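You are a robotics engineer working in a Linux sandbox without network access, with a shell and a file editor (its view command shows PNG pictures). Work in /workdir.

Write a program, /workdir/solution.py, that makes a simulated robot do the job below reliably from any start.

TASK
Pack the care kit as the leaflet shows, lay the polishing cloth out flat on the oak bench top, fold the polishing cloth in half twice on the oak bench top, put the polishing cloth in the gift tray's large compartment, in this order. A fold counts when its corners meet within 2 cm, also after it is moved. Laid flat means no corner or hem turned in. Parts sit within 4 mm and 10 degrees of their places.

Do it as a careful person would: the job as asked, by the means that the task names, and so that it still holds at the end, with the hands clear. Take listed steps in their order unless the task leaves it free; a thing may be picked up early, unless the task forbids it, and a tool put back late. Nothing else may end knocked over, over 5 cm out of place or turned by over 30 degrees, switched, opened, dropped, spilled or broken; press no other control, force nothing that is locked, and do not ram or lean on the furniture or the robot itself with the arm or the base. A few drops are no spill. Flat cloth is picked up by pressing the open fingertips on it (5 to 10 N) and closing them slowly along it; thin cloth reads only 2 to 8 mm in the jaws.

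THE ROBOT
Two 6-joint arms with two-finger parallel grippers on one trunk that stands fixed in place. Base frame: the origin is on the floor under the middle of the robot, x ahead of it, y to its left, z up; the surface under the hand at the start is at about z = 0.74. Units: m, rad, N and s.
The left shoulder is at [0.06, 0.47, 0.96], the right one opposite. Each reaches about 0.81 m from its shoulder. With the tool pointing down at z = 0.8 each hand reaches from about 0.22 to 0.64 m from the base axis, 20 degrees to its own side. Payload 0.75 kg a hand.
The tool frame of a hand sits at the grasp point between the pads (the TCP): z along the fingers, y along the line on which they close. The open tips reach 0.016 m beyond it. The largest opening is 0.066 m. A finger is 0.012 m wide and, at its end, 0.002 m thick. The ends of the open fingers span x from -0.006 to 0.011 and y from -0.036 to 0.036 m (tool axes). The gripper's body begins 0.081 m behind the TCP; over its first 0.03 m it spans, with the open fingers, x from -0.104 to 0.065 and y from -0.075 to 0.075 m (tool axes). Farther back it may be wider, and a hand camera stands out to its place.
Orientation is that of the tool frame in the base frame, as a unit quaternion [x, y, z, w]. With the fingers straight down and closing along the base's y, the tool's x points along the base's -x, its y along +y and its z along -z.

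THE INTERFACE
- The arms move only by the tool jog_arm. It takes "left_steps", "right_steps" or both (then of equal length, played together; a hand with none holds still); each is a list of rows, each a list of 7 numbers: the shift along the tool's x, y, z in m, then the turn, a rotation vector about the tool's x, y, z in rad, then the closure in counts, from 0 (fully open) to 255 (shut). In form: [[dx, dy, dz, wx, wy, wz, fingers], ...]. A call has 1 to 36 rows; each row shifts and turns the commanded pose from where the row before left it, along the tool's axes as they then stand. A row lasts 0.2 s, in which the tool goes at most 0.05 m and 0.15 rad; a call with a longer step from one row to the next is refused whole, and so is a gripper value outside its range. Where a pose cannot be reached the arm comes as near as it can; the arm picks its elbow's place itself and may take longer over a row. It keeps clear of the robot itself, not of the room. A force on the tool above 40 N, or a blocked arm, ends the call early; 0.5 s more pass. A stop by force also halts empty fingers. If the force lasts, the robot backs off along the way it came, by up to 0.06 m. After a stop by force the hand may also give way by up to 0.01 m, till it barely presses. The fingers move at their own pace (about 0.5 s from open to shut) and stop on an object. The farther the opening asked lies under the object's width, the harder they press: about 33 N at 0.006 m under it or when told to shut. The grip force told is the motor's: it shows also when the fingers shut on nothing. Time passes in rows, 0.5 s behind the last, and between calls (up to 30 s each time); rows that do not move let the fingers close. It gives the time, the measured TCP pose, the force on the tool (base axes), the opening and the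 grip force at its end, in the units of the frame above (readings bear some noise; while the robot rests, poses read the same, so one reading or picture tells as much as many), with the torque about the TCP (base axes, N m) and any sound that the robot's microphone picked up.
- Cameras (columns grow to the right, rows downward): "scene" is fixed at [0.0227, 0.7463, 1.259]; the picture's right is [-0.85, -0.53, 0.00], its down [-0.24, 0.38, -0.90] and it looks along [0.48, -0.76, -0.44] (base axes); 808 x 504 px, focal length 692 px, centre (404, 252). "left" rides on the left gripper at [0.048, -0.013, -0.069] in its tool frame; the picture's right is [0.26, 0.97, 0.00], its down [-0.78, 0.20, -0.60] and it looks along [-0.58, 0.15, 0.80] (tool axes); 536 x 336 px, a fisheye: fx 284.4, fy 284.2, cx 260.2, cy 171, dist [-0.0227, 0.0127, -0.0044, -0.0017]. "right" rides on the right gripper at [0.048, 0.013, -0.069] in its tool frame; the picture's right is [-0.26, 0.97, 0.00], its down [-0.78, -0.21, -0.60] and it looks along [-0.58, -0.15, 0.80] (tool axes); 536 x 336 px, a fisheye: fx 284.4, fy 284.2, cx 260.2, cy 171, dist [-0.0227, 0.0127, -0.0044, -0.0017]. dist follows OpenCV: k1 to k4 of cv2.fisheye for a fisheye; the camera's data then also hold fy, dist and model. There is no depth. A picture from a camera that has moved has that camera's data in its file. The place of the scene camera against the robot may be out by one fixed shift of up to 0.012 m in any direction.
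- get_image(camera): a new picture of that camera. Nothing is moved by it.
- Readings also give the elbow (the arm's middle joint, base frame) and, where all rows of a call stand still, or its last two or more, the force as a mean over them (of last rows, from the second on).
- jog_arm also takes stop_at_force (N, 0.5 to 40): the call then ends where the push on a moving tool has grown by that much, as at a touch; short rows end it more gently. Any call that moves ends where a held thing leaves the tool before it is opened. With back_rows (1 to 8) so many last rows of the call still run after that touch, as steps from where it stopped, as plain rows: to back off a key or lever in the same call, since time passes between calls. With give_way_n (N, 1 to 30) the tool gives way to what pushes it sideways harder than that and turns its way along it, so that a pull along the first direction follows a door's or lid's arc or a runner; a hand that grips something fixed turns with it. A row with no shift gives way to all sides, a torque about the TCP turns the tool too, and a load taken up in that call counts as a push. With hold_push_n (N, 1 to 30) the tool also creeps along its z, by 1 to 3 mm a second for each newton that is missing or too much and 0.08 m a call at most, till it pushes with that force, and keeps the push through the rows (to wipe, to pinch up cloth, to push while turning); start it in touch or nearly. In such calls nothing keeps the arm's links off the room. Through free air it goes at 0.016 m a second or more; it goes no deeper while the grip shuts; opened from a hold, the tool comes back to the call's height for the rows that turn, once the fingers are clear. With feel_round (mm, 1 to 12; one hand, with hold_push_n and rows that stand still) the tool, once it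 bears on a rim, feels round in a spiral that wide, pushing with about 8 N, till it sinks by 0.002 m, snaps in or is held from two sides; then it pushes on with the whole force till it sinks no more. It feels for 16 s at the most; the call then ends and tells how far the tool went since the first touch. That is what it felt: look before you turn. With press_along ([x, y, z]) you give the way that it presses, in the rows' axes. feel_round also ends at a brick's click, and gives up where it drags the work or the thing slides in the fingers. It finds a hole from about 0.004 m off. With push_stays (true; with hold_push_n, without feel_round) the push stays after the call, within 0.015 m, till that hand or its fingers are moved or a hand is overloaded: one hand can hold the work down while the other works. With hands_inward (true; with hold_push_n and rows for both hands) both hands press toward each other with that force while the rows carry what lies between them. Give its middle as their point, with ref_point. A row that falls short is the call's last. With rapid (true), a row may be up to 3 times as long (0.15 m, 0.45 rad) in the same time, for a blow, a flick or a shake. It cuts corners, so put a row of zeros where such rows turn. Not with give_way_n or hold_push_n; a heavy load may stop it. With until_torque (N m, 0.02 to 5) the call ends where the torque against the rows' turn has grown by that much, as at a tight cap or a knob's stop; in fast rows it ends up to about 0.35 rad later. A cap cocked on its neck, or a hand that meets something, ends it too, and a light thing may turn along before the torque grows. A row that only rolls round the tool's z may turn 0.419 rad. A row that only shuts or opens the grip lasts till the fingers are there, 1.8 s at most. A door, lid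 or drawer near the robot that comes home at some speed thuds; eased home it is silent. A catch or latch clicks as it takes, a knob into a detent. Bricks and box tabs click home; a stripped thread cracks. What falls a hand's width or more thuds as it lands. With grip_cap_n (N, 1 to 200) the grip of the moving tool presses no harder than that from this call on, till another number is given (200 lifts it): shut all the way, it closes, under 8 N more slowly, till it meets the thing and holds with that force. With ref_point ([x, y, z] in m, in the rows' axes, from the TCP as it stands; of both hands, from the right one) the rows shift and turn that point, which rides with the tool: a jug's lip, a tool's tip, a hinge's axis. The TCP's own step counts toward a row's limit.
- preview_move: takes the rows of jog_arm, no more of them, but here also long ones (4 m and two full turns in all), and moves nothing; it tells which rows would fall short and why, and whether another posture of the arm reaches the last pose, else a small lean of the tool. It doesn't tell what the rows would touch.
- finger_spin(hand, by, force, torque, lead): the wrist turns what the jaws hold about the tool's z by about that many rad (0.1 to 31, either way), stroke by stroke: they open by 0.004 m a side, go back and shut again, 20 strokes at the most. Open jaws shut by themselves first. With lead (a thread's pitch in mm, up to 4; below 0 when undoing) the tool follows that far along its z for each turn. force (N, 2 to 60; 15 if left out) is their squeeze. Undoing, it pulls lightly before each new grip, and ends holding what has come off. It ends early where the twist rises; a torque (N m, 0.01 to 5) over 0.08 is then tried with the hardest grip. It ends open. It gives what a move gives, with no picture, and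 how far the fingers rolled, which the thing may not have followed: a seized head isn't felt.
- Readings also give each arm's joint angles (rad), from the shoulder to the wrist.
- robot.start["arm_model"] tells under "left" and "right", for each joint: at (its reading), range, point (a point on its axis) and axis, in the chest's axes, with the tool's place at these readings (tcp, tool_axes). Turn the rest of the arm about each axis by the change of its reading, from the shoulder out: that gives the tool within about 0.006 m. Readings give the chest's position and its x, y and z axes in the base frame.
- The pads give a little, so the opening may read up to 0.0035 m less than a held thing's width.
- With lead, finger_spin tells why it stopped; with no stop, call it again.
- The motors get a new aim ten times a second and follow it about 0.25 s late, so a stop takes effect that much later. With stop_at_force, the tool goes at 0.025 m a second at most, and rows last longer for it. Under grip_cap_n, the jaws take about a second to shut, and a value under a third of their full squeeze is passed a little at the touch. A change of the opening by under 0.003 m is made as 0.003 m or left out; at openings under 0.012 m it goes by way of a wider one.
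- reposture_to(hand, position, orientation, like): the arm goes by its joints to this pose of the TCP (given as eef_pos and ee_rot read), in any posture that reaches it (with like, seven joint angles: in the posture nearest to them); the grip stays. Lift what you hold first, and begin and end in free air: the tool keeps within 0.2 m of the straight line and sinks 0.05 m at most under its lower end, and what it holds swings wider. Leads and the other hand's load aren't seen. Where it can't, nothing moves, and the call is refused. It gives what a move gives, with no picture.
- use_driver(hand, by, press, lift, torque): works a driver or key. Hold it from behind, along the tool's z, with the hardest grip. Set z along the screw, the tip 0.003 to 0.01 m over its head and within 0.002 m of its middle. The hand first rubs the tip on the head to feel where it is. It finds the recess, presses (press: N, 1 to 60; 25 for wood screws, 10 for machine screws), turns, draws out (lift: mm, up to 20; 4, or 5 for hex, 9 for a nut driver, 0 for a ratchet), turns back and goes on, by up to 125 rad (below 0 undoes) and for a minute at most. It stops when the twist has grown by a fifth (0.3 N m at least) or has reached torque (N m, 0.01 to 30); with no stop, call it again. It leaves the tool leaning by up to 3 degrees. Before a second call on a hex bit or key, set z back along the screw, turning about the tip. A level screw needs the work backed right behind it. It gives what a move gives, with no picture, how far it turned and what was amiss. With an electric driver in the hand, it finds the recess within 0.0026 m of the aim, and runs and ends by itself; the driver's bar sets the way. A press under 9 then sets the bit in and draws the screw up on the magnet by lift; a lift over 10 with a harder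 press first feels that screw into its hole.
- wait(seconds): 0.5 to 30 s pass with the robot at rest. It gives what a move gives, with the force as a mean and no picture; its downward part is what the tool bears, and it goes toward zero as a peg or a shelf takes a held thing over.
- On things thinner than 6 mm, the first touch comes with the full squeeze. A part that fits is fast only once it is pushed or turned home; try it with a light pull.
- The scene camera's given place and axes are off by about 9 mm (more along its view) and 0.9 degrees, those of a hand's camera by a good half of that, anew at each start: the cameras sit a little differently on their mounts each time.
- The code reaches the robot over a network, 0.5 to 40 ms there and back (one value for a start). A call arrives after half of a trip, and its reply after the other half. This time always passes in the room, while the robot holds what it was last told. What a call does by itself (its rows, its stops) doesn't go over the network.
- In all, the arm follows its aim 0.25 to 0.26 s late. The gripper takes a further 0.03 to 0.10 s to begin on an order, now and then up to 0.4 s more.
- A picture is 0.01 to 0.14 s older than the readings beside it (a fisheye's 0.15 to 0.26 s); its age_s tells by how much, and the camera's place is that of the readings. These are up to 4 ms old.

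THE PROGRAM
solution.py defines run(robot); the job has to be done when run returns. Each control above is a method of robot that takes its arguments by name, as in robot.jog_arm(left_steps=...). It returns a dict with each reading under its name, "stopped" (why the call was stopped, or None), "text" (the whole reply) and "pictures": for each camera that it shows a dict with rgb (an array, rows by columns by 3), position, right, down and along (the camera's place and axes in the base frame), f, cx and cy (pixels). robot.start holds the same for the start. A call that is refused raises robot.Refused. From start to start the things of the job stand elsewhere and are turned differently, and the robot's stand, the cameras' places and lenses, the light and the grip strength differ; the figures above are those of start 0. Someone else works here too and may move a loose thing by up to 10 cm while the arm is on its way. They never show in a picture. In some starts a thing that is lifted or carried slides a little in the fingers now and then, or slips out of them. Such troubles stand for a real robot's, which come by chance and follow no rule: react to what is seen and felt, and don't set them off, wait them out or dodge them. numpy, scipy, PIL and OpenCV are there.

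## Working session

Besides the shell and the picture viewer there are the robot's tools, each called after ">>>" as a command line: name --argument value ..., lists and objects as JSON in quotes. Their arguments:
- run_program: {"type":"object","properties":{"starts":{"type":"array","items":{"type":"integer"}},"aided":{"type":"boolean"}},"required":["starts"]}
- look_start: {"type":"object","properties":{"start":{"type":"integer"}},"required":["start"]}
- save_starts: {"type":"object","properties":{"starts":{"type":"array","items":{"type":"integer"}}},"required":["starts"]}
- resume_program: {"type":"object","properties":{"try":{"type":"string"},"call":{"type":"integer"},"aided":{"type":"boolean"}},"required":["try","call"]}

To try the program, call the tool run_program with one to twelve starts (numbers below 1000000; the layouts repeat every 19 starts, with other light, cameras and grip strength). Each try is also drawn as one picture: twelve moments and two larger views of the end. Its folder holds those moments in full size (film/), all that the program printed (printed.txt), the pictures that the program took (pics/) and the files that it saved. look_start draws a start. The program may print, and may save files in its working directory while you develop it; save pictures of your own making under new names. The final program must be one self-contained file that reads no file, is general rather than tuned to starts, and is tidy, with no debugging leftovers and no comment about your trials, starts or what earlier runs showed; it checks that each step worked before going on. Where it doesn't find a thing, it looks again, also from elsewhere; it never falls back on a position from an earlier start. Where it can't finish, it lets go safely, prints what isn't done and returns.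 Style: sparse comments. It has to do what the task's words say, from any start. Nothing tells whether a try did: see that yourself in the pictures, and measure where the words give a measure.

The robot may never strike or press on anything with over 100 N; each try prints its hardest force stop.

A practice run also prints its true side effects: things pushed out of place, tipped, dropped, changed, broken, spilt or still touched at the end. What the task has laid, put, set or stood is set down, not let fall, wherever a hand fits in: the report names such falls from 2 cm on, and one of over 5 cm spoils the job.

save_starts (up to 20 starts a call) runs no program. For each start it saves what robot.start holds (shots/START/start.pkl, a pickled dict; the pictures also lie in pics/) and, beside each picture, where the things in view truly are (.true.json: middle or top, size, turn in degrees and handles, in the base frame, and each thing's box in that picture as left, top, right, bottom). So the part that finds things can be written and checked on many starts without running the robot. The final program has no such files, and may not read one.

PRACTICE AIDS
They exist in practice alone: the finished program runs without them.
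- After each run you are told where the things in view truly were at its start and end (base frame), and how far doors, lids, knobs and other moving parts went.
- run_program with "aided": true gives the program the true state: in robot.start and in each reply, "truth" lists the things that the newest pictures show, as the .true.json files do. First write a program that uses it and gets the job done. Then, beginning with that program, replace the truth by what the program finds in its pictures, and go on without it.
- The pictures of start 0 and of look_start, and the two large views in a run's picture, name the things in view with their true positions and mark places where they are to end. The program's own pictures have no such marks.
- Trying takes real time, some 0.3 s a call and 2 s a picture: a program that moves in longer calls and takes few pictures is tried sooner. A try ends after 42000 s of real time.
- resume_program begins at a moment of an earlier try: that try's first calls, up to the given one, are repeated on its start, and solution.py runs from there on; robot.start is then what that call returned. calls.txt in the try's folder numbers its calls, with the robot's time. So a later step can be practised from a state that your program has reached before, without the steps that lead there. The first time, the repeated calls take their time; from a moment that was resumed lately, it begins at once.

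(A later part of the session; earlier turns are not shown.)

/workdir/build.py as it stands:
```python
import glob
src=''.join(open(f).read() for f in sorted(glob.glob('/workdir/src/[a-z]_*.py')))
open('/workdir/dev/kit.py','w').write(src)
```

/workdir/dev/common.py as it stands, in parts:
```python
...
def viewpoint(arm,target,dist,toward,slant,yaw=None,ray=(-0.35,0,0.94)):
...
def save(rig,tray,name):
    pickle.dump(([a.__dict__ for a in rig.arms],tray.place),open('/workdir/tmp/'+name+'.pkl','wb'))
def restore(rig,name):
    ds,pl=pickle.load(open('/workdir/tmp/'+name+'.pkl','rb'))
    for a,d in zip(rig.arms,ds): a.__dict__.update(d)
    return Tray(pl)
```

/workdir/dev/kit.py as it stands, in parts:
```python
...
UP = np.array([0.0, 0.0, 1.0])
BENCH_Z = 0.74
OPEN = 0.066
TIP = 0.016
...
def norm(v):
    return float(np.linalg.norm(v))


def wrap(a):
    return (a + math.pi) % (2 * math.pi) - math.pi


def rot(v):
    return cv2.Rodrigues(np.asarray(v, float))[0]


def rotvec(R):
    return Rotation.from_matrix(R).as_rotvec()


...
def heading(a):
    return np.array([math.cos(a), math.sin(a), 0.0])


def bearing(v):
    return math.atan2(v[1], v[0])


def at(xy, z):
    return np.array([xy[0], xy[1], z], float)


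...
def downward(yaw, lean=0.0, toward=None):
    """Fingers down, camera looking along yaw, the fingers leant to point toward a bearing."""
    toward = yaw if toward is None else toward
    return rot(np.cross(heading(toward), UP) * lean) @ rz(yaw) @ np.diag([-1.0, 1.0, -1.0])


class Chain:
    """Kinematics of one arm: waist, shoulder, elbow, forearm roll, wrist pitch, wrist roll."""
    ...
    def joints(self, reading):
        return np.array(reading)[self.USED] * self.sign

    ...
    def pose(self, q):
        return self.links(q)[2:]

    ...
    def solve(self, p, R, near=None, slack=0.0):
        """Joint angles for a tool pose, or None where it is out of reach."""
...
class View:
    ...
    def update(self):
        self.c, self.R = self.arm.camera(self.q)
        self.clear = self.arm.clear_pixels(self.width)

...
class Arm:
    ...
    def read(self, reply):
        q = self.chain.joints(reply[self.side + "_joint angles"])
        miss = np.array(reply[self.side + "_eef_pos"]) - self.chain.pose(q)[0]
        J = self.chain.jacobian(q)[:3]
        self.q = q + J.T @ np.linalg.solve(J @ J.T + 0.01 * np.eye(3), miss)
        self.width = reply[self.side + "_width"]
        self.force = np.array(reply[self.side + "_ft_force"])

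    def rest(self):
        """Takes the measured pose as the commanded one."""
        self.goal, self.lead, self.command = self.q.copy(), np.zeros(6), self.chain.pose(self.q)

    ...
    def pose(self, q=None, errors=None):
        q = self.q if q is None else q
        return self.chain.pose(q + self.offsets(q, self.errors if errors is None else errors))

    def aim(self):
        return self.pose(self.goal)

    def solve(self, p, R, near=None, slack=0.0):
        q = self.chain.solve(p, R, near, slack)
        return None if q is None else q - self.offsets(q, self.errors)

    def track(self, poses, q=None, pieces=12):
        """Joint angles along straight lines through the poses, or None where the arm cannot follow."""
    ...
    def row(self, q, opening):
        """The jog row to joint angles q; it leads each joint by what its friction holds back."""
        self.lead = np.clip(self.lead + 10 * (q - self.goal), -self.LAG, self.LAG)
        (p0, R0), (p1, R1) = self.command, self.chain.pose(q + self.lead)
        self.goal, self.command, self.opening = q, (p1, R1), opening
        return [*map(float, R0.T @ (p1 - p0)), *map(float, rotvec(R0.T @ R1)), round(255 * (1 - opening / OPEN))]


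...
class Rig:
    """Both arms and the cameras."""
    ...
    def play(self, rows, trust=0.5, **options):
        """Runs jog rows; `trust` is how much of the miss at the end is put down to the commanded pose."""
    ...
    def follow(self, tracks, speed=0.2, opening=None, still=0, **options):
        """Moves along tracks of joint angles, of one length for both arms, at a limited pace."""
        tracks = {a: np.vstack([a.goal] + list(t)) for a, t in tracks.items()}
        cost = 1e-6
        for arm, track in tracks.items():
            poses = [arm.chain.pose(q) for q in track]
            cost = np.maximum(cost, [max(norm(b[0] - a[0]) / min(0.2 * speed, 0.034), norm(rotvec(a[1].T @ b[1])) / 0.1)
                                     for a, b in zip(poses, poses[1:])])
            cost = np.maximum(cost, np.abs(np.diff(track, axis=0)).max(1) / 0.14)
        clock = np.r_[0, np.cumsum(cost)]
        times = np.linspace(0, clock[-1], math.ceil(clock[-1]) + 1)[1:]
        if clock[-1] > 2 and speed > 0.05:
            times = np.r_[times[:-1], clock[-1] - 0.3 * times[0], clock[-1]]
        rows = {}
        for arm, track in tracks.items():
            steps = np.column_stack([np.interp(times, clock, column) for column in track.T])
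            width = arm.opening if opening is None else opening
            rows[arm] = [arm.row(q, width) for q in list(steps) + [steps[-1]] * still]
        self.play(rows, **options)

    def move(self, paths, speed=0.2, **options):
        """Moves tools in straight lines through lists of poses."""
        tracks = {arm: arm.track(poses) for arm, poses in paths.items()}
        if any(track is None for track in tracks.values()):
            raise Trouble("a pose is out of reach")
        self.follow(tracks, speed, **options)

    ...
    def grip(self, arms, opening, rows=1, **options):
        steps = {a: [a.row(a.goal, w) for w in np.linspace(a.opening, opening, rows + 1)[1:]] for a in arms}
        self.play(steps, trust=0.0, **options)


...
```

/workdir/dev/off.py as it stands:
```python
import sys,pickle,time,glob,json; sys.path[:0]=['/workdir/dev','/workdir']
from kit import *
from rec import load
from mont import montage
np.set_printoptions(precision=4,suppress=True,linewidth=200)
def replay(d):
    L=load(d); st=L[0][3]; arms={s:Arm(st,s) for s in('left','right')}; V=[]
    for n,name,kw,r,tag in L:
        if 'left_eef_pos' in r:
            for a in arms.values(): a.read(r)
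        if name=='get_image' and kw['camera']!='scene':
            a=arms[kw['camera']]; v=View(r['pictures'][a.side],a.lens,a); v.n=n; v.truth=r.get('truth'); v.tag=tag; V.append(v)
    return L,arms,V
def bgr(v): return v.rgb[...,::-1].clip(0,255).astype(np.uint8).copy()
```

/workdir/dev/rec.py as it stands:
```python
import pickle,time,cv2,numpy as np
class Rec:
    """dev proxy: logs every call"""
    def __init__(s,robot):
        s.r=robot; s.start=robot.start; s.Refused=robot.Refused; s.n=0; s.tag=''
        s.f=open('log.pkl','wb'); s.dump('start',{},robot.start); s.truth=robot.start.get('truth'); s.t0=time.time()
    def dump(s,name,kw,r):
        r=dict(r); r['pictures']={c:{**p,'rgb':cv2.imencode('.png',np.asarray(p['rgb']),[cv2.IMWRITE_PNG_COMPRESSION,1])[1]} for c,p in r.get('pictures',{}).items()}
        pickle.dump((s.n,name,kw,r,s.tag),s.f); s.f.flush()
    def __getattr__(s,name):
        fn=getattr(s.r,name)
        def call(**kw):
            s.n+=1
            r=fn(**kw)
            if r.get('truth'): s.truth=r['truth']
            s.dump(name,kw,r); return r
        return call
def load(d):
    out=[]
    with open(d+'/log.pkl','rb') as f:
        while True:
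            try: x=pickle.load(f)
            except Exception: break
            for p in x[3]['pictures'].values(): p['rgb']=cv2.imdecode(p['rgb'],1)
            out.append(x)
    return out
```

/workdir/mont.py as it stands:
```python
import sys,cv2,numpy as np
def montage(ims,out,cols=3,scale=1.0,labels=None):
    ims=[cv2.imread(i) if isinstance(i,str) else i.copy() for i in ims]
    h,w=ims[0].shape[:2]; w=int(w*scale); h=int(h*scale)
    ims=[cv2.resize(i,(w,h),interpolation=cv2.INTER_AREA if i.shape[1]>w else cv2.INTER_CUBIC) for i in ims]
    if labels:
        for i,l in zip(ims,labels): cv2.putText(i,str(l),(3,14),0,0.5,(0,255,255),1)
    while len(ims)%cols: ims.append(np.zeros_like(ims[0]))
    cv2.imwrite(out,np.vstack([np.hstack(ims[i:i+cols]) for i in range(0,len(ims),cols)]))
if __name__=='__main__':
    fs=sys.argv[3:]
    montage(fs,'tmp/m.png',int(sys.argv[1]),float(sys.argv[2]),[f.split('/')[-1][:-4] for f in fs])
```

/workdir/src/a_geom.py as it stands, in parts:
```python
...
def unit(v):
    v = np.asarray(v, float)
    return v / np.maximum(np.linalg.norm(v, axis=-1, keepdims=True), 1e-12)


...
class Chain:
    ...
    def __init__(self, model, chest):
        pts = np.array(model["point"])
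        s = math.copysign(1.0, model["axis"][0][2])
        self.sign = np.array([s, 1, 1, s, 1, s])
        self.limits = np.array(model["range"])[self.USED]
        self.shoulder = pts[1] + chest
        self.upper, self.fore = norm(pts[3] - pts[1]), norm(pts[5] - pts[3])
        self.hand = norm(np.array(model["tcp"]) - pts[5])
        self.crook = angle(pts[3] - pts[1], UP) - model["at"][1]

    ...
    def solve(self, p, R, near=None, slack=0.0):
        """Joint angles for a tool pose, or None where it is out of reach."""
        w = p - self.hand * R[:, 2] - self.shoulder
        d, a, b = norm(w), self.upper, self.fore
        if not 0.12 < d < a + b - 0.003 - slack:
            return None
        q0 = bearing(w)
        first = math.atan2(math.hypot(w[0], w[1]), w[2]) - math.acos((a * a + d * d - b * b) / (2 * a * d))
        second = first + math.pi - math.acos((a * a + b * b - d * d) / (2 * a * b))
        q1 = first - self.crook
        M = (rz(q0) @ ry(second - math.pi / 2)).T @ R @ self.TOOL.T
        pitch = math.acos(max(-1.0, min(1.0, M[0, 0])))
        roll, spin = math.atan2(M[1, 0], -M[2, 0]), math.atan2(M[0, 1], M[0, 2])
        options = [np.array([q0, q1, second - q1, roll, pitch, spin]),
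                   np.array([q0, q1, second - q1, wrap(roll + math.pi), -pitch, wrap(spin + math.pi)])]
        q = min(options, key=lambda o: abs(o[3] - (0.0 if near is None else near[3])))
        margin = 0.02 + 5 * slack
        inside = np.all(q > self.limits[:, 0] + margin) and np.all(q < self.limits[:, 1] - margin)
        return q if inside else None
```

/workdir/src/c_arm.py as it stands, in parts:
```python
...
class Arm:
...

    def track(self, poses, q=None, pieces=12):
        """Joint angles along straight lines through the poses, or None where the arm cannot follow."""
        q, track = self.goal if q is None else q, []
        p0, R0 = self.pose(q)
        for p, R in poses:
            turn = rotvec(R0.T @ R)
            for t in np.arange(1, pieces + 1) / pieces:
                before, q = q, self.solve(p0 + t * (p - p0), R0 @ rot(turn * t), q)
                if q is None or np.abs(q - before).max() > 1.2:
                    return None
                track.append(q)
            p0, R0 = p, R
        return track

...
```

View /workdir/tmp/m.png

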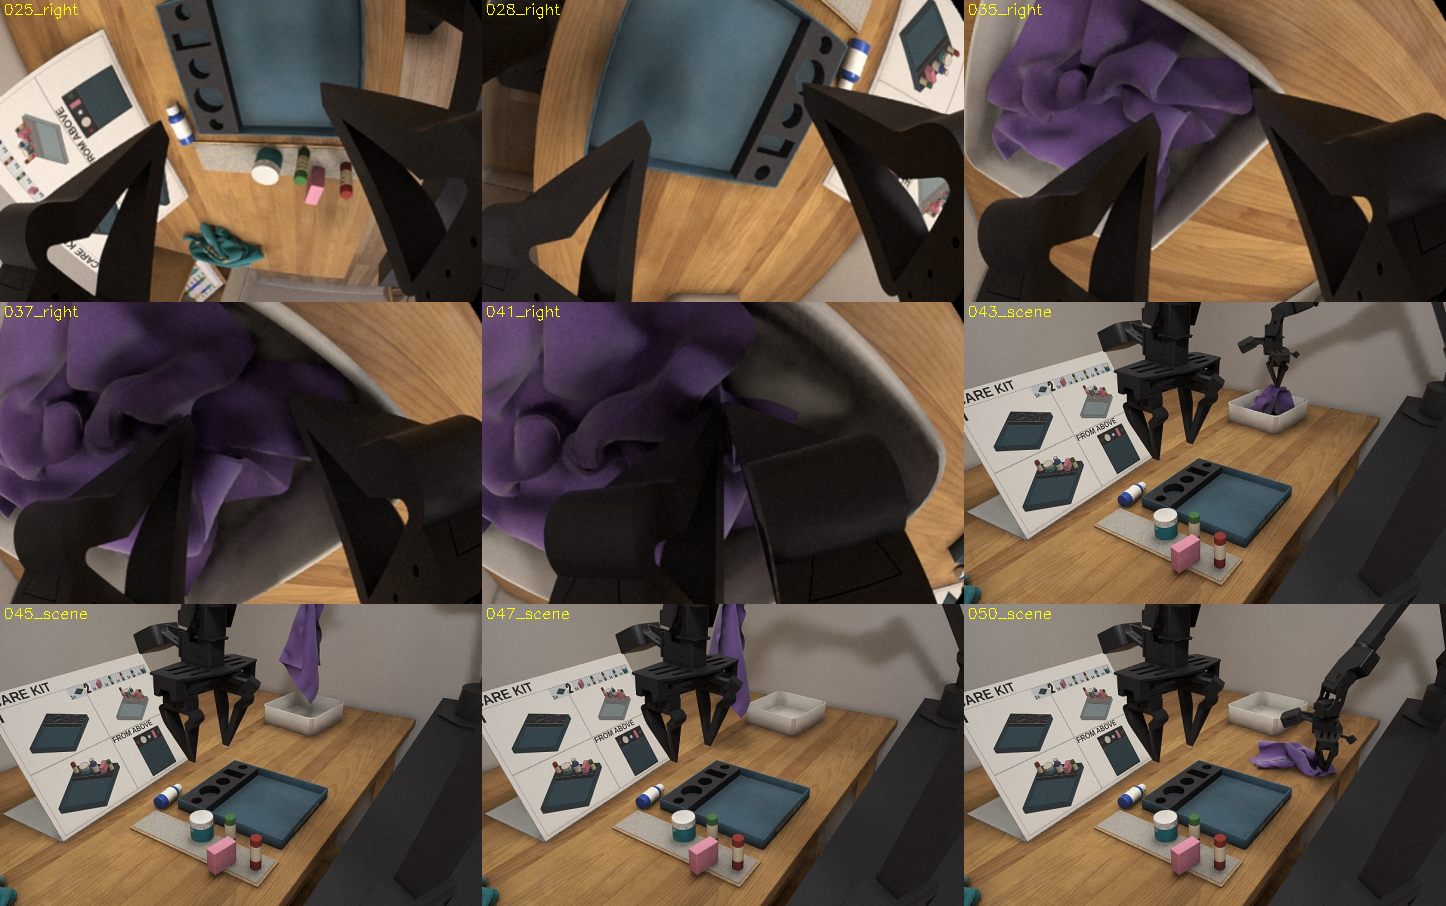

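```bash
cd /workdir
python3 - <<'E'
s=open('src/c_arm.py').read()
s=s.replace('''        self.lead = np.clip(self.lead + 10 * (q - self.goal), -self.LAG, self.LAG)
        (p0, R0), (p1, R1) = self.command, self.chain.pose(q + self.lead)
        self.goal, self.command, self.opening = q, (p1, R1), opening
''','''        change = np.clip(self.lead + 10 * (q - self.goal), -self.LAG, self.LAG) - self.lead
        p0, R0 = self.command
        for share in (1.0, 0.5, 0.2, 0.0):
            p1, R1 = self.chain.pose(q + self.lead + share * change)
            if norm(p1 - p0) < 0.049:
                break
        shift, turn = R0.T @ (p1 - p0), rotvec(R0.T @ R1)
        shift, turn = shift / max(1.0, norm(shift) / 0.0495), turn / max(1.0, norm(turn) / 0.148)
        self.goal, self.lead, self.opening = q, self.lead + share * change, opening
        self.command = p0 + R0 @ shift, R0 @ rot(turn)
''').replace("[*map(float, R0.T @ (p1 - p0)), *map(float, rotvec(R0.T @ R1)), round","[*map(float, shift), *map(float, turn), round")
open('src/c_arm.py','w').write(s)
s=open('src/d_rig.py').read()
s=s.replace("0.034","0.042").replace(") / 0.1)",") / 0.12)").replace("times = np.r_[times[:-1],","times = np.r_[0.3 * times[0], times[:-1],")
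open('src/d_rig.py','w').write(s)
E
cat >> dev/common.py <<'E'
TIPV=np.array([0.0035,0,TIP])
def tip_pose(xy,h,R):
    low=min((R@np.array([x,0,TIP]))[2] for x in(-.0013,.0084))
    return at(np.asarray(xy)[:2]-(R@TIPV)[:2],BENCH_Z+h-low),R
def press(rig,arm,opening,rows,force=5):
    R=arm.aim()[1]
    rig.grip([arm],opening,rows,hold_push_n=force,press_along=(R.T@-UP).tolist())
    arm.goal=arm.q.copy(); p,R=arm.chain.pose(arm.q+arm.lead); arm.command=p-0.003*UP,R
class Exp:
    def __init__(s,robot,state=None):
        s.robot=Rec(robot); s.f=open('log.txt','w',buffering=1)
        if state:
            st=pickle.load(open('/workdir/shots/0/start.pkl','rb')); s.robot.start={**st,**{k:v for k,v in robot.start.items() if k!='pictures'}}
        s.rig=Rig(s.robot)
        if state: s.tray=restore(s.rig,state); s.pics('scene')
    def cloth(s): return [t for t in s.robot.truth if t['name']=='polishing cloth'][0]
    def corners(s): return np.array(s.cloth()['own_corners'])+[.003,.003,0]
    def show(s,tag):
        c=s.cloth()
        print(s.robot.n,round(time.time()-s.robot.t0),tag,*[f'{a.pose()[0].round(3)} w{a.width} f{a.force[2]}' for a in s.rig.arms],(np.array(c['own_corners'])*1000).astype(int).tolist(),c['lies_open'],c['top_z'],file=s.f)
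    def pics(s,*cs):
        for c in cs: s.robot.get_image(camera=c)
    def save(s,name): save(s.rig,s.tray,name); print('saved',name,s.robot.n,file=s.f)
    def overview(s,xy=(0.42,-0.17)):
        rig=s.rig; L,A=rig.arms
        rig.move({a:[(at(a.aim()[0],max(.85,a.aim()[0][2])),a.aim()[1])] if a.track([(at(a.aim()[0],.85),a.aim()[1])]) else [(a.aim()[0]-a.aim()[1][:,2]*.06,a.aim()[1])] for a in rig.arms})
        rig.follow({L:[L.solve(np.array([.3,.2,1.05]),downward(-.8))],A:[viewpoint(A,at(xy,.74),.36,0.5,0.1,0.)]},opening=OPEN,still=1); s.pics('right')
E
python3 build.py; cat > solution.py <<'E'
import sys; sys.path[:0]=['/workdir/dev']
from common import *
def run(robot):
    e=Exp(robot,'cal0'); rig=e.rig; L,A=rig.arms
    for a in rig.arms: a.read(robot.wait(seconds=0.5)); a.rest(); e.robot.n+=1
    A.opening=0
    rig.move({A:[(np.array([0.62,-0.15,1.09]),downward(0.3,0.6)),(np.array([0.55,-0.15,.97]),downward(0.3,0.4)),(np.array([0.33,-0.15,.80]),downward(0.3,0.3)),(np.array([0.28,-0.17,.77]),downward(0.3,0.3))]},0.15)
    rig.grip([A],.04); e.overview(); e.show('kite'); e.save('kite')
E
```

```text
(no output)
```

>>> resume_program --try "006_start0" --call 38 --aided true

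```text
start 0: the program crashed; ended at 64 s after 3 calls; force stops 0; side effects: care cloth is still touched; picture: runs/007_start0/film.png
truly, at the start (base frame, m): silver dip jar middle [0.445, 0.251, 0.772], turned 136.0 degrees; gem wash bottle middle [0.594, 0.18, 0.755], turned -173.0 degrees; rouge stick middle [0.316, 0.266, 0.78], turned 77.0 degrees; polish stick middle [0.387, 0.24, 0.78], turned 2.0 degrees; buffing block middle [0.367, 0.295, 0.771], turned 167.0 degrees; polishing cloth middle [0.572, -0.428, 0.759], its own corners [[0.676, -0.353, 0.781], [0.496, -0.334, 0.745], [0.464, -0.491, 0.745], [0.646, -0.5, 0.747]], 40% lying open; oak bench top top [0.645, 0.085, 0.74], turned -90.0 degrees; gift tray's large compartment top [0.396, 0.085, 0.745], turned -90.0 degrees; care goods board middle [0.44, 0.265, 0.744], turned -90.0 degrees; gift tray middle [0.43, 0.085, 0.753], turned -90.0 degrees; care kit leaflet middle [0.77, 0.198, 0.873], turned -87.0 degrees
truly, at the end (base frame, m): silver dip jar middle [0.445, 0.251, 0.772], turned 136.0 degrees; gem wash bottle middle [0.594, 0.18, 0.755], turned -173.0 degrees; rouge stick middle [0.316, 0.266, 0.78], turned 77.0 degrees; polish stick middle [0.387, 0.24, 0.78], turned 2.0 degrees; buffing block middle [0.367, 0.295, 0.771], turned 167.0 degrees; polishing cloth middle [0.603, -0.157, 1.008], its own corners [[0.607, -0.088, 0.948], [0.602, -0.139, 1.137], [0.597, -0.224, 0.933], [0.552, -0.135, 0.84]], 15% lying open; oak bench top top [0.645, 0.085, 0.74], turned -90.0 degrees; gift tray's large compartment top [0.396, 0.085, 0.745], turned -90.0 degrees; care goods board middle [0.44, 0.265, 0.744], turned -90.0 degrees; gift tray middle [0.43, 0.085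, 0.753], turned -90.0 degrees
Traceback (most recent call last):
  File "solution.py", line 7, in run
    rig.move({A:[(np.array([0.62,-0.15,1.09]),downward(0.3,0.6)),(np.array([0.55,-0.15,.97]),downward(0.3,0.4)),(np.array([0.33,-0.15,.80]),downward(0.3,0.3)),(np.array([0.28,-0.17,.77]),downward(0.3,0.3))]},0.15)
    ~~~~~~~~^^^^^^^^^^^^^^^^^^^^^^^^^^^^^^^^^^^^^^^^^^^^^^^^^^^^^^^^^^^^^^^^^^^^^^^^^^^^^^^^^^^^^^^^^^^^^^^^^^^^^^^^^^^^^^^^^^^^^^^^^^^^^^^^^^^^^^^^^^^^^^^^^^^^^^^^^^^^^^^^^^^^^^^^^^^^^^^^^^^^^^^^^^^^^^^^^^^^^^^^^
  File "/workdir/dev/kit.py", line 480, in move
    raise Trouble("a pose is out of reach")
kit.Trouble: a pose is out of reach
```

```bash
cd /workdir; d=$(ls -d runs/* | tail -1); echo $d; cat $d/log.txt; tail -3 $d/calls.txt; python3 mont.py 1 1.5 $(ls $d/pics/*.png | tail -n 1)
```

```text
runs/007_start0
39 61.6 s get_image
40 62.7 s wait
41 63.7 s wait
```

View /workdir/tmp/m.png

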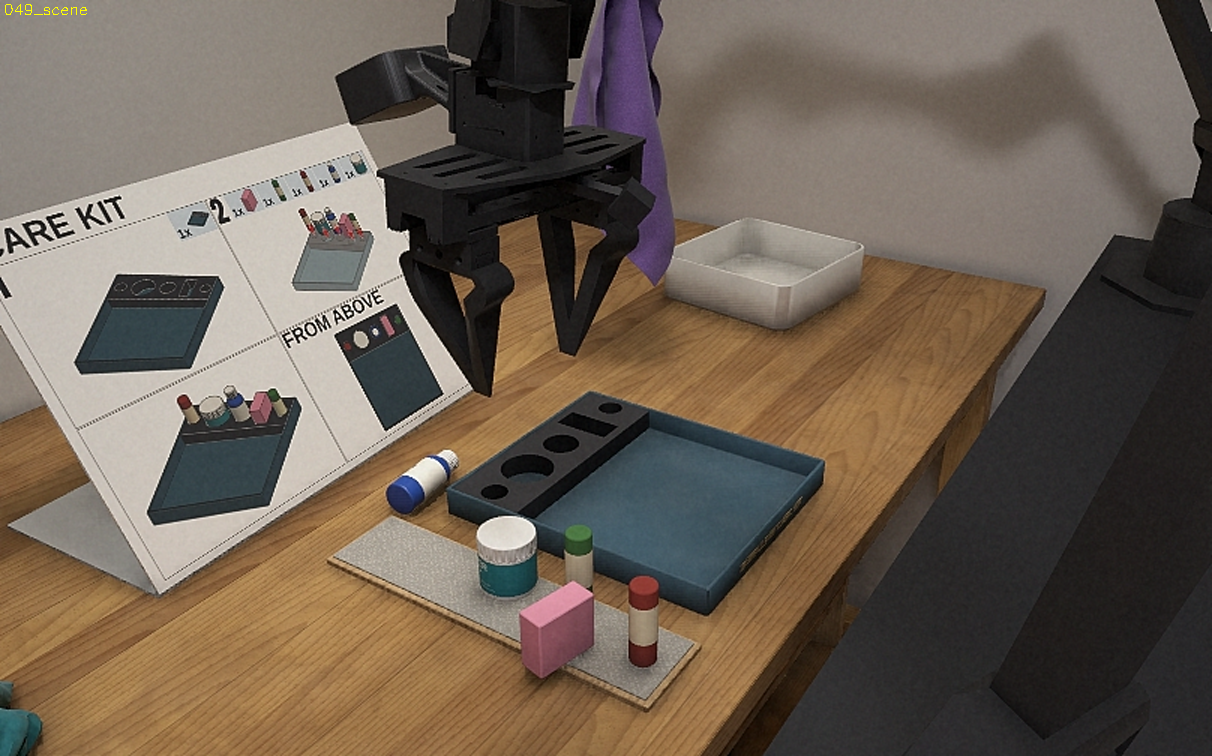

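```bash
cd /workdir; python3 - <<'E'
s=open('src/c_arm.py').read()
s=s.replace('''    def track(self, poses''','''    def leaning(self, p, R, slack=0.012):
        """R, leant away from the shoulder as little as brings the place p into reach."""
        axis = unit(np.cross(at(p - self.chain.shoulder, 0), UP))
        for lean in np.arange(0, 1.3, 0.02):
            leant = rot(axis * lean) @ R
            if norm(p - self.chain.hand * leant[:, 2] - self.chain.shoulder) < self.chain.span - slack:
                break
        return leant

    def track(self, poses''')
open('src/c_arm.py','w').write(s)
s=open('src/a_geom.py').read()
s=s.replace('''        self.hand = norm''','''        self.span = self.upper + self.fore - 0.003
        self.hand = norm''').replace("a + b - 0.003 - slack","self.span - slack")
open('src/a_geom.py','w').write(s)
E
cat >> dev/common.py <<'E'
def guarded(fn):
    def run(robot):
        try: fn(robot)
        except Exception as ex:
            import traceback
            print('EXC',repr(ex),[(f.name,f.lineno) for f in traceback.extract_tb(ex.__traceback__)][1:])
    return run
def P(arm,x,y,z,R=None,yaw=0.): 
    p=np.array([x,y,z],float); return p,arm.leaning(p,downward(yaw) if R is None else R)
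E
cat > last.sh <<'E'
d=$(ls -d runs/* | tail -1); echo $d; cat $d/log.txt; tail -1 $d/calls.txt; python3 mont.py $1 $2 $(ls $d/pics/*.png | tail -n $3)
E
python3 build.py; cat > solution.py <<'E'
import sys; sys.path[:0]=['/workdir/dev']
from common import *
@guarded
def run(robot):
    e=Exp(robot,'cal0'); rig=e.rig; L,A=rig.arms
    r=e.robot.wait(seconds=0.5)
    for a in rig.arms: a.read(r); a.rest()
    A.opening=0
    rig.move({A:[P(A,0.62,-0.15,1.08,yaw=.3),P(A,0.55,-0.15,.99,yaw=.3),P(A,0.33,-0.15,.80,yaw=.3),P(A,0.28,-0.17,.77,yaw=.3)]},0.15)
    rig.grip([A],.04); e.overview(); e.show('kite'); e.save('kite')
E
```

```text
(no output)
```

>>> resume_program --try "006_start0" --call 38 --aided true

```text
start 0: the program ran to its end; ended at 63 s after 2 calls; force stops 0; side effects: care cloth is still touched; picture: runs/008_start0/film.png
truly, at the start (base frame, m): silver dip jar middle [0.445, 0.251, 0.772], turned 136.0 degrees; gem wash bottle middle [0.594, 0.18, 0.755], turned -173.0 degrees; rouge stick middle [0.316, 0.266, 0.78], turned 77.0 degrees; polish stick middle [0.387, 0.24, 0.78], turned 2.0 degrees; buffing block middle [0.367, 0.295, 0.771], turned 167.0 degrees; polishing cloth middle [0.572, -0.428, 0.759], its own corners [[0.676, -0.353, 0.781], [0.496, -0.334, 0.745], [0.464, -0.491, 0.745], [0.646, -0.5, 0.747]], 40% lying open; oak bench top top [0.645, 0.085, 0.74], turned -90.0 degrees; gift tray's large compartment top [0.396, 0.085, 0.745], turned -90.0 degrees; care goods board middle [0.44, 0.265, 0.744], turned -90.0 degrees; gift tray middle [0.43, 0.085, 0.753], turned -90.0 degrees; care kit leaflet middle [0.77, 0.198, 0.873], turned -87.0 degrees
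truly, at the end (base frame, m): silver dip jar middle [0.445, 0.251, 0.772], turned 136.0 degrees; gem wash bottle middle [0.594, 0.18, 0.755], turned -173.0 degrees; rouge stick middle [0.316, 0.266, 0.78], turned 77.0 degrees; polish stick middle [0.387, 0.24, 0.78], turned 2.0 degrees; buffing block middle [0.367, 0.295, 0.771], turned 167.0 degrees; polishing cloth middle [0.603, -0.157, 1.008], its own corners [[0.608, -0.088, 0.948], [0.602, -0.139, 1.137], [0.594, -0.221, 0.932], [0.552, -0.138, 0.84]], 16% lying open; oak bench top top [0.645, 0.085, 0.74], turned -90.0 degrees; gift tray's large compartment top [0.396, 0.085, 0.745], turned -90.0 degrees; care goods board middle [0.44, 0.265, 0.744], turned -90.0 degrees; gift tray middle [0.43, 0.085, 0.753], turned -90.0 degrees
EXC AttributeError("'Chain' object has no attribute 'span'") [('run', 9), ('P', 68), ('leaning', 371)]
```

```bash
cd /workdir; sh last.sh 1 1.3 1
```

```text
runs/008_start0
40 62.7 s wait
```

View /workdir/tmp/m.png

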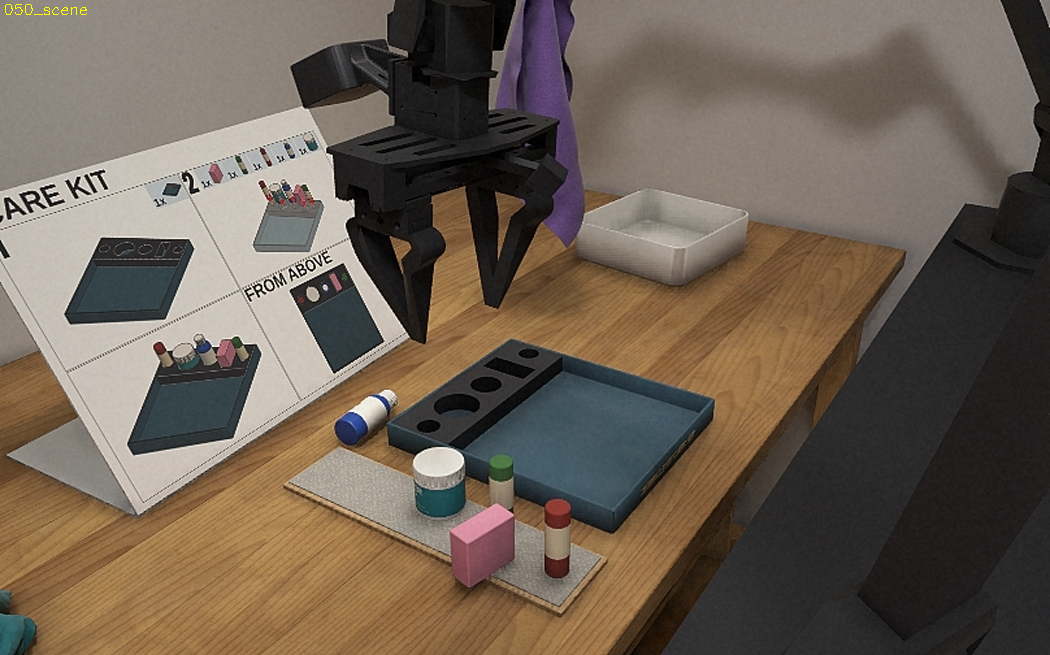

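```bash
cd /workdir; sed -i "s/a.__dict__.update(d)/a.__dict__.update({k:v for k,v in d.items() if k not in('chain','lens')})/" dev/common.py
cat > dev/dry.py <<'E'
"""dry run of an experiment: python dev/dry.py TRY CALL  (kinematics only, pictures/truth frozen)"""
import sys,os,pickle,runpy,copy; sys.path[:0]=['/workdir/dev']
from kit import *
from rec import load
class Dry:
    class Refused(Exception): pass
    def __init__(s,d,n):
        st=pickle.load(open('/workdir/shots/0/start.pkl','rb')); s.r=dict(st); s.pics=dict(st['pictures'])
        for k,name,kw,r,tag in load('/workdir/runs/'+d):
            if k<=n: s.r.update(r); s.pics.update(r['pictures'])
        s.r['pictures']=s.pics; s.r['stopped']=None; s.start=dict(s.r)
        s.ch={a:Chain(st['arm_model'][a],np.array([0,0,.96])) for a in('left','right')}
        s.cmd={a:c.pose(c.joints(s.r[a+'_joint angles'])) for a,c in s.ch.items()}; s.t=0
    def jog_arm(s,**kw):
        import gc
        for a in [o for o in gc.get_objects() if type(o).__name__=='Arm']:
            if a.side+'_steps' in kw:
                q=np.zeros(7); q[Chain.USED]=a.goal*a.chain.sign
                s.r[a.side+'_joint angles']=q.tolist(); s.r[a.side+'_eef_pos']=a.chain.pose(a.goal)[0].tolist(); s.r[a.side+'_width']=max(a.opening,.003); n=len(kw[a.side+'_steps'])
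        s.t+=n*.2+.5; return dict(s.r)
    def wait(s,**kw): return dict(s.r)
    get_image=wait
r=Dry(sys.argv[1],int(sys.argv[2]) if len(sys.argv)>2 else 9999); os.makedirs('/workdir/tmp/dry',exist_ok=True); os.chdir('/workdir/tmp/dry'); os.environ['DRY']='1'
runpy.run_path('/workdir/solution.py')['run'](r); print('dry time',round(r.t))
E
sed -i "s|^    pickle.dump((\[a.__dict__|    if not os.environ.get('DRY'): pickle.dump(([a.__dict__|" dev/common.py
python3 dev/dry.py 006_start0 38
```

```text
dry time 9
```

>>> resume_program --try "006_start0" --call 38 --aided true

```text
start 0: the program ran to its end; ended at 73 s after 7 calls; force stops 0; side effects: none; picture: runs/009_start0/film.png
truly, at the start (base frame, m): silver dip jar middle [0.445, 0.251, 0.772], turned 136.0 degrees; gem wash bottle middle [0.594, 0.18, 0.755], turned -173.0 degrees; rouge stick middle [0.316, 0.266, 0.78], turned 77.0 degrees; polish stick middle [0.387, 0.24, 0.78], turned 2.0 degrees; buffing block middle [0.367, 0.295, 0.771], turned 167.0 degrees; polishing cloth middle [0.572, -0.428, 0.759], its own corners [[0.676, -0.353, 0.781], [0.496, -0.334, 0.745], [0.464, -0.491, 0.745], [0.646, -0.5, 0.747]], 40% lying open; oak bench top top [0.645, 0.085, 0.74], turned -90.0 degrees; gift tray's large compartment top [0.396, 0.085, 0.745], turned -90.0 degrees; care goods board middle [0.44, 0.265, 0.744], turned -90.0 degrees; gift tray middle [0.43, 0.085, 0.753], turned -90.0 degrees; care kit leaflet middle [0.77, 0.198, 0.873], turned -87.0 degrees
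truly, at the end (base frame, m): silver dip jar middle [0.445, 0.251, 0.772], turned 136.0 degrees; gem wash bottle middle [0.594, 0.18, 0.755], turned -173.0 degrees; rouge stick middle [0.316, 0.266, 0.78], turned 77.0 degrees; polish stick middle [0.387, 0.24, 0.78], turned 2.0 degrees; buffing block middle [0.367, 0.295, 0.771], turned 167.0 degrees; polishing cloth middle [0.395, -0.167, 0.75], its own corners [[0.47, -0.065, 0.741], [0.252, -0.139, 0.741], [0.459, -0.182, 0.741], [0.532, -0.118, 0.752]], 49% lying open; oak bench top top [0.645, 0.085, 0.74], turned -90.0 degrees; gift tray's large compartment top [0.396, 0.085, 0.745], turned -90.0 degrees; care goods board middle [0.44, 0.265, 0.744], turned -90.0 degrees; gift tray middle [0.43, 0.085, 0.753], turned -90.0 degrees; small basket middle [0.553, -0.419, 0.77], turned -98.0 degrees
```

```bash
cd /workdir; sh last.sh 1 1.3 1
```

```text
runs/009_start0
7 22 kite [0.297 0.204 1.051] w0.066 f-7.6 [ 0.417 -0.189  1.013] w0.066 f-6.6 [[470, -65, 741], [252, -139, 741], [459, -182, 741], [532, -118, 752]] 0.49 0.78
saved kite 7
45 72.5 s get_image
```

View /workdir/tmp/m.png

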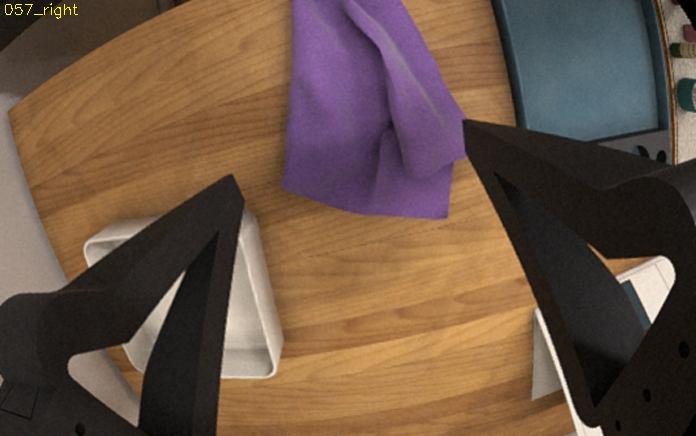

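```bash
cd /workdir; cat >> dev/common.py <<'E'
def pinch_R(arm,xy,closing,weight=1.0,then=0.0):
    best=None
    for yaw in np.arange(-math.pi,math.pi,math.pi/24)+closing:
        off=abs(wrap(2*(yaw+math.pi/2-closing)))/2
        for lean in sorted(np.arange(-.96,.97,.06),key=abs):
            R=downward(yaw,lean); q=arm.solve(*tip_pose(xy,0,R),None,.012)
            if q is not None and abs(q[5]-then)<2.7:
                c=weight*off+abs(lean)+.05*abs(q[5]-then/2)
                if best is None or c<best[0]: best=(c,R)
                break
    return best[1]
def pinch(e,spots,opening=.03,force=5,pics=False):
    rig=e.rig
    rig.follow({a:[a.solve(*tip_pose(xy,.08,R))] for a,(xy,R) in spots.items()},opening=opening)
    rig.move({a:[tip_pose(xy,.012,R)] for a,(xy,R) in spots.items()},.1,trust=1)
    rig.move({a:[tip_pose(xy,.001,R)] for a,(xy,R) in spots.items()},.04,trust=0)
    if pics: e.pics(*[a.side for a in spots])
    for a in spots:
        R=a.aim()[1]
        rows=[a.row(a.goal,w) for w in [opening]*4+list(np.linspace(opening,0,6)[1:])]
        rig.play({a:rows},trust=0,hold_push_n=force,press_along=(R.T@-UP).tolist())
        a.goal=a.q.copy(); p,R=a.chain.pose(a.q+a.lead); a.command=p-0.003*UP,R
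    if pics: e.pics(*[a.side for a in spots])
E
cat > solution.py <<'E'
import sys; sys.path[:0]=['/workdir/dev']
from common import *
@guarded
def run(robot):
    e=Exp(robot,'kite'); rig=e.rig; L,A=rig.arms
    C=e.corners()
    bl=1.0; br=math.pi-.2
    gl=C[0]-heading(bl)*.022; gr=C[1]-heading(br)*.028
    Rl=pinch_R(L,gl,bl+math.pi/2); Rr=pinch_R(A,gr,br+math.pi/2)
    rig.follow({A:[A.solve(*tip_pose(gr,.1,Rr))]})
    pinch(e,{L:(gl,Rl),A:(gr,Rr)},pics=True); e.show('pinched')
    yl=bearing(Rl[:,1])-math.pi/2+wrap(2.36-bl); yr=bearing(Rr[:,1])-math.pi/2+wrap(-2.36-br)
    def both(x,z,h): return {L:P(L,x,-.17+h,z,yaw=yl),A:P(A,x,-.17-h,z,yaw=yr)}
    def path(*w): return {a:[both(*k)[a] for k in w] for a in rig.arms}
    rig.move({L:[(at(gl,.88),Rl)],A:[(np.array([.33,-.2,.88]),Rr)]},.12)
    rig.move(path((.42,1.04,.1)),.12); e.pics('scene','left'); e.show('up')
    rig.move(path((.55,1.01,.108)),.12); e.pics('scene'); e.show('far')
    rig.move(path((.53,.96,.108),(.36,.80,.108),(.30,.772,.108),(.29,.76,.108)),.12); e.pics('left','right'); e.show('laid')
    rig.grip(rig.arms,.035,5); e.pics('left','right')
    e.overview((.40,-.17)); e.show('flat'); e.save('flat')
E
python3 dev/dry.py 009_start0
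```

```text
dry time 30
```

>>> resume_program --try "009_start0" --call 45 --aided true

```text
start 0: the program ran to its end; ended at 120 s after 26 calls; force stops 0; side effects: none; picture: runs/010_start0/film.png
truly, at the start (base frame, m): silver dip jar middle [0.445, 0.251, 0.772], turned 136.0 degrees; gem wash bottle middle [0.594, 0.18, 0.755], turned -173.0 degrees; rouge stick middle [0.316, 0.266, 0.78], turned 77.0 degrees; polish stick middle [0.387, 0.24, 0.78], turned 2.0 degrees; buffing block middle [0.367, 0.295, 0.771], turned 167.0 degrees; polishing cloth middle [0.572, -0.428, 0.759], its own corners [[0.676, -0.353, 0.781], [0.496, -0.334, 0.745], [0.464, -0.491, 0.745], [0.646, -0.5, 0.747]], 40% lying open; oak bench top top [0.645, 0.085, 0.74], turned -90.0 degrees; gift tray's large compartment top [0.396, 0.085, 0.745], turned -90.0 degrees; care goods board middle [0.44, 0.265, 0.744], turned -90.0 degrees; gift tray middle [0.43, 0.085, 0.753], turned -90.0 degrees; care kit leaflet middle [0.77, 0.198, 0.873], turned -87.0 degrees
truly, at the end (base frame, m): silver dip jar middle [0.445, 0.251, 0.772], turned 136.0 degrees; gem wash bottle middle [0.594, 0.18, 0.755], turned -173.0 degrees; rouge stick middle [0.316, 0.266, 0.78], turned 77.0 degrees; polish stick middle [0.387, 0.24, 0.78], turned 2.0 degrees; buffing block middle [0.367, 0.295, 0.771], turned 167.0 degrees; polishing cloth middle [0.402, -0.187, 0.743], its own corners [[0.258, -0.056, 0.746], [0.268, -0.326, 0.748], [0.472, -0.298, 0.741], [0.525, -0.048, 0.751]], 92% lying open; oak bench top top [0.645, 0.085, 0.74], turned -90.0 degrees; gift tray's large compartment top [0.396, 0.085, 0.745], turned -90.0 degrees; care goods board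 middle [0.44, 0.265, 0.744], turned -90.0 degrees; gift tray middle [0.43, 0.085, 0.753], turned -90.0 degrees; small basket middle [0.553, -0.419, 0.77], turned -98.0 degrees
```

```bash
cd /workdir; sh last.sh 4 0.75 12
```

```text
runs/010_start0
11 26 pinched [ 0.465 -0.08   0.763] w0.0023 f9.7 [ 0.287 -0.141  0.759] w0.0016 f9.8 [[463, -67, 741], [238, -140, 759], [461, -182, 741], [531, -122, 752]] 0.47 0.775
15 43 up [ 0.42  -0.071  1.041] w0.0022 f-8.4 [ 0.419 -0.271  1.038] w0.0016 f-5.8 [[394, -76, 1022], [381, -307, 1033], [389, -284, 754], [473, -35, 812]] 0.16 1.034
17 50 far [ 0.55  -0.064  1.01 ] w0.0022 f0.3 [ 0.551 -0.278  1.009] w0.0016 f-7.7 [[529, -73, 987], [511, -315, 1000], [498, -271, 741], [618, -40, 792]] 0.16 1.007
20 63 laid [ 0.292 -0.067  0.765] w0.0022 f4.5 [ 0.292 -0.274  0.764] w0.0016 f5.7 [[262, -65, 756], [267, -314, 763], [472, -299, 741], [529, -50, 751]] 0.88 0.763
26 99 flat [0.298 0.201 1.053] w0.066 f3.4 [ 0.397 -0.194  1.009] w0.066 f-6.1 [[258, -56, 746], [268, -326, 748], [472, -298, 741], [525, -48, 751]] 0.92 0.761
saved flat 26
71 119.9 s get_image
```

View /workdir/tmp/m.png

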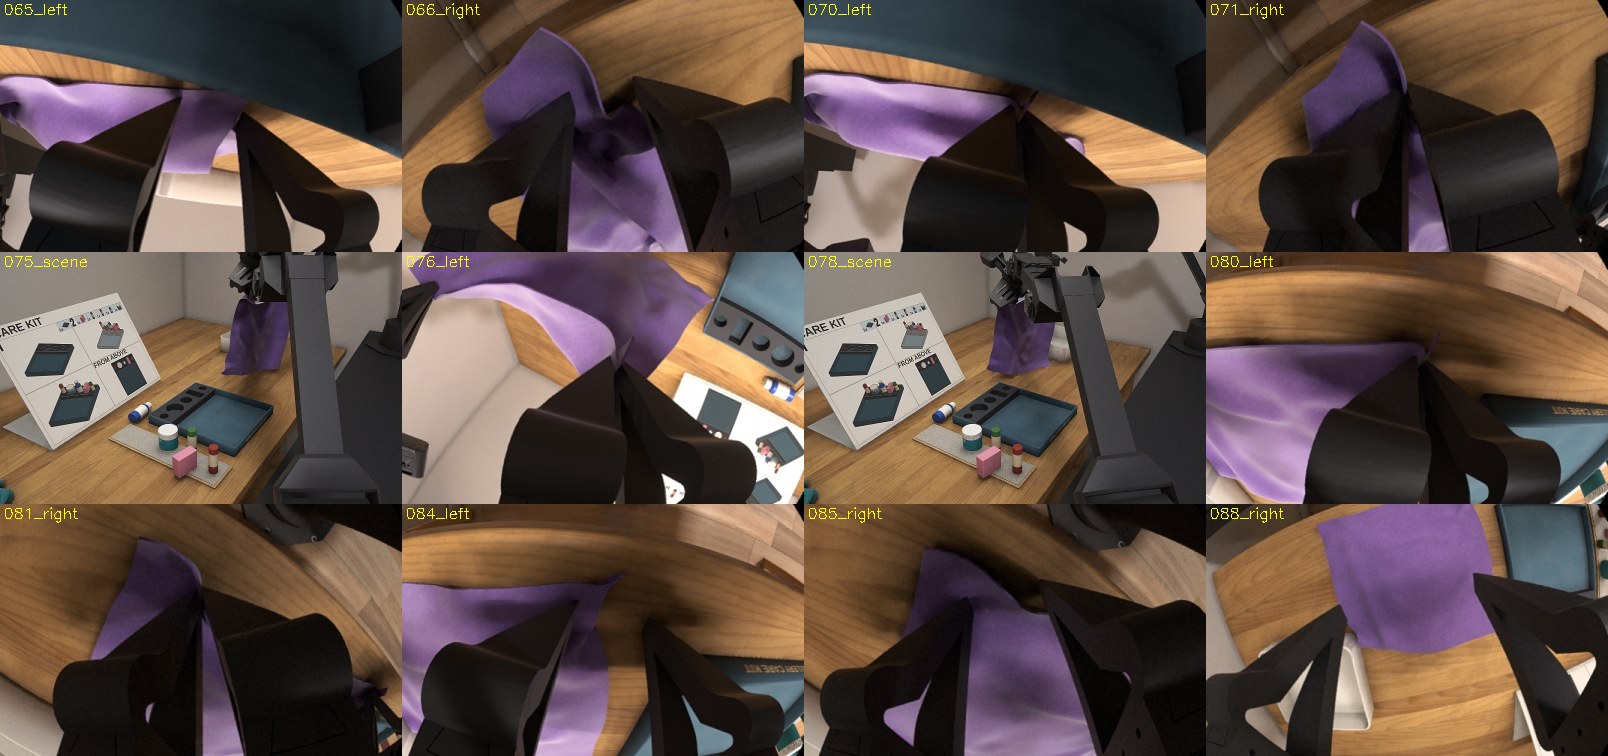

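```bash
cd /workdir; python3 - <<'E'
s=open('dev/common.py').read()
s=s.replace("A:[viewpoint(A,at(xy,.74),.36,0.5,0.1,0.)]}","A:[viewpoint(A,at(xy,.74),dist,0.5,0.1,0.,(-.45,-.05,.89))]}").replace("def overview(s,xy=(0.42,-0.17)):","def overview(s,xy=(0.42,-0.17),dist=.42):")
open('dev/common.py','w').write(s)
E
cat > solution.py <<'E'
import sys; sys.path[:0]=['/workdir/dev']
from common import *
@guarded
def run(robot):
    e=Exp(robot,'flat'); rig=e.rig; L,A=rig.arms
    def take():
        C=e.corners()
        gl=C[0]+[.018,-.018,0]; gr=C[1]+[.018,.018,0]
        Rl=pinch_R(L,gl,math.pi/4); Rr=pinch_R(A,gr,-math.pi/4)
        rig.follow({A:[A.solve(*tip_pose(gr,.1,Rr))]})
        pinch(e,{L:(gl,Rl),A:(gr,Rr)}); e.show('pinched')
        return gl,gr
    take()
    def both(x,z,h): return {L:P(L,x,-.178+h,z,yaw=-.8),A:P(A,x,-.178-h,z,yaw=.8)}
    def path(*w): return {a:[both(*k)[a] for k in w] for a in rig.arms}
    rig.move(path((.31,.86,.112),(.42,1.07,.115),(.55,1.06,.117)),.15,still=2); e.pics('scene'); e.show('far')
    rig.move(path((.53,.99,.117),(.36,.81,.117),(.30,.772,.117),(.29,.76,.117)),.12); e.show('laid')
    rig.grip(rig.arms,.035,3)
    e.overview((.41,-.17)); e.show('flat'); e.save('flat2')
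    C=e.corners()
    gl,gr=take(); e.save('held')
    tl=C[3]+[-.018,-.018,0]; tr=C[2]+[-.018,.018,0]
    def arc(a,g,t,yaw,fs): return [P(a,*(g+(t-g)*f)[:2],.756+h,yaw=yaw) for f,h in fs]
    fs=((.1,.05),(.3,.10),(.5,.11),(.7,.09),(.9,.05),(1,.02))
    rig.move({L:arc(L,gl,tl,-.8,fs),A:arc(A,gr,tr,.8,fs)},.1,trust=1); e.pics('scene','left','right'); e.show('over')
    rig.grip(rig.arms,.04,3); e.pics('left','right')
    e.overview((.48,-.17),.32); e.show('fold1'); e.save('fold1')
E
python3 dev/dry.py 010_start0
```

```text
dry time 50
```

>>> resume_program --try "010_start0" --call 71 --aided true

```text
start 0: the program ran to its end; ended at 141 s after 8 calls; force stops 0; side effects: care cloth is still touched; picture: runs/011_start0/film.png
truly, at the start (base frame, m): silver dip jar middle [0.445, 0.251, 0.772], turned 136.0 degrees; gem wash bottle middle [0.594, 0.18, 0.755], turned -173.0 degrees; rouge stick middle [0.316, 0.266, 0.78], turned 77.0 degrees; polish stick middle [0.387, 0.24, 0.78], turned 2.0 degrees; buffing block middle [0.367, 0.295, 0.771], turned 167.0 degrees; polishing cloth middle [0.572, -0.428, 0.759], its own corners [[0.676, -0.353, 0.781], [0.496, -0.334, 0.745], [0.464, -0.491, 0.745], [0.646, -0.5, 0.747]], 40% lying open; oak bench top top [0.645, 0.085, 0.74], turned -90.0 degrees; gift tray's large compartment top [0.396, 0.085, 0.745], turned -90.0 degrees; care goods board middle [0.44, 0.265, 0.744], turned -90.0 degrees; gift tray middle [0.43, 0.085, 0.753], turned -90.0 degrees; care kit leaflet middle [0.77, 0.198, 0.873], turned -87.0 degrees
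truly, at the end (base frame, m): silver dip jar middle [0.445, 0.251, 0.772], turned 136.0 degrees; gem wash bottle middle [0.594, 0.18, 0.755], turned -173.0 degrees; rouge stick middle [0.316, 0.266, 0.78], turned 77.0 degrees; polish stick middle [0.387, 0.24, 0.78], turned 2.0 degrees; buffing block middle [0.367, 0.295, 0.771], turned 167.0 degrees; polishing cloth middle [0.401, -0.182, 0.748], its own corners [[0.274, -0.049, 0.796], [0.26, -0.309, 0.745], [0.472, -0.298, 0.741], [0.515, -0.044, 0.751]], 87% lying open; oak bench top top [0.645, 0.085, 0.74], turned -90.0 degrees; gift tray's large compartment top [0.396, 0.085, 0.745], turned -90.0 degrees; gift tray middle [0.43, 0.085, 0.753], turned -90.0 degrees; small basket middle [0.553, -0.419, 0.77], turned -98.0 degrees; care goods board middle [0.44, 0.265, 0.744], turned -90.0 degrees
EXC Stopped('stopped in row 3 (right hand): the held thing left the tool; the commanded pose is now the measured one') [('run', 16), ('move', 491), ('follow', 484), ('play', 462)]
```

```bash
cd /workdir; sh last.sh 4 0.75 8
```

```text
runs/011_start0
7 45 pinched [ 0.281 -0.077  0.761] w0.0022 f9.8 [ 0.292 -0.302  0.759] w0.0038 f9.9 [[262, -59, 759], [271, -326, 742], [472, -298, 741], [515, -44, 751]] 0.86 0.76
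79 141.1 s jog_arm
```

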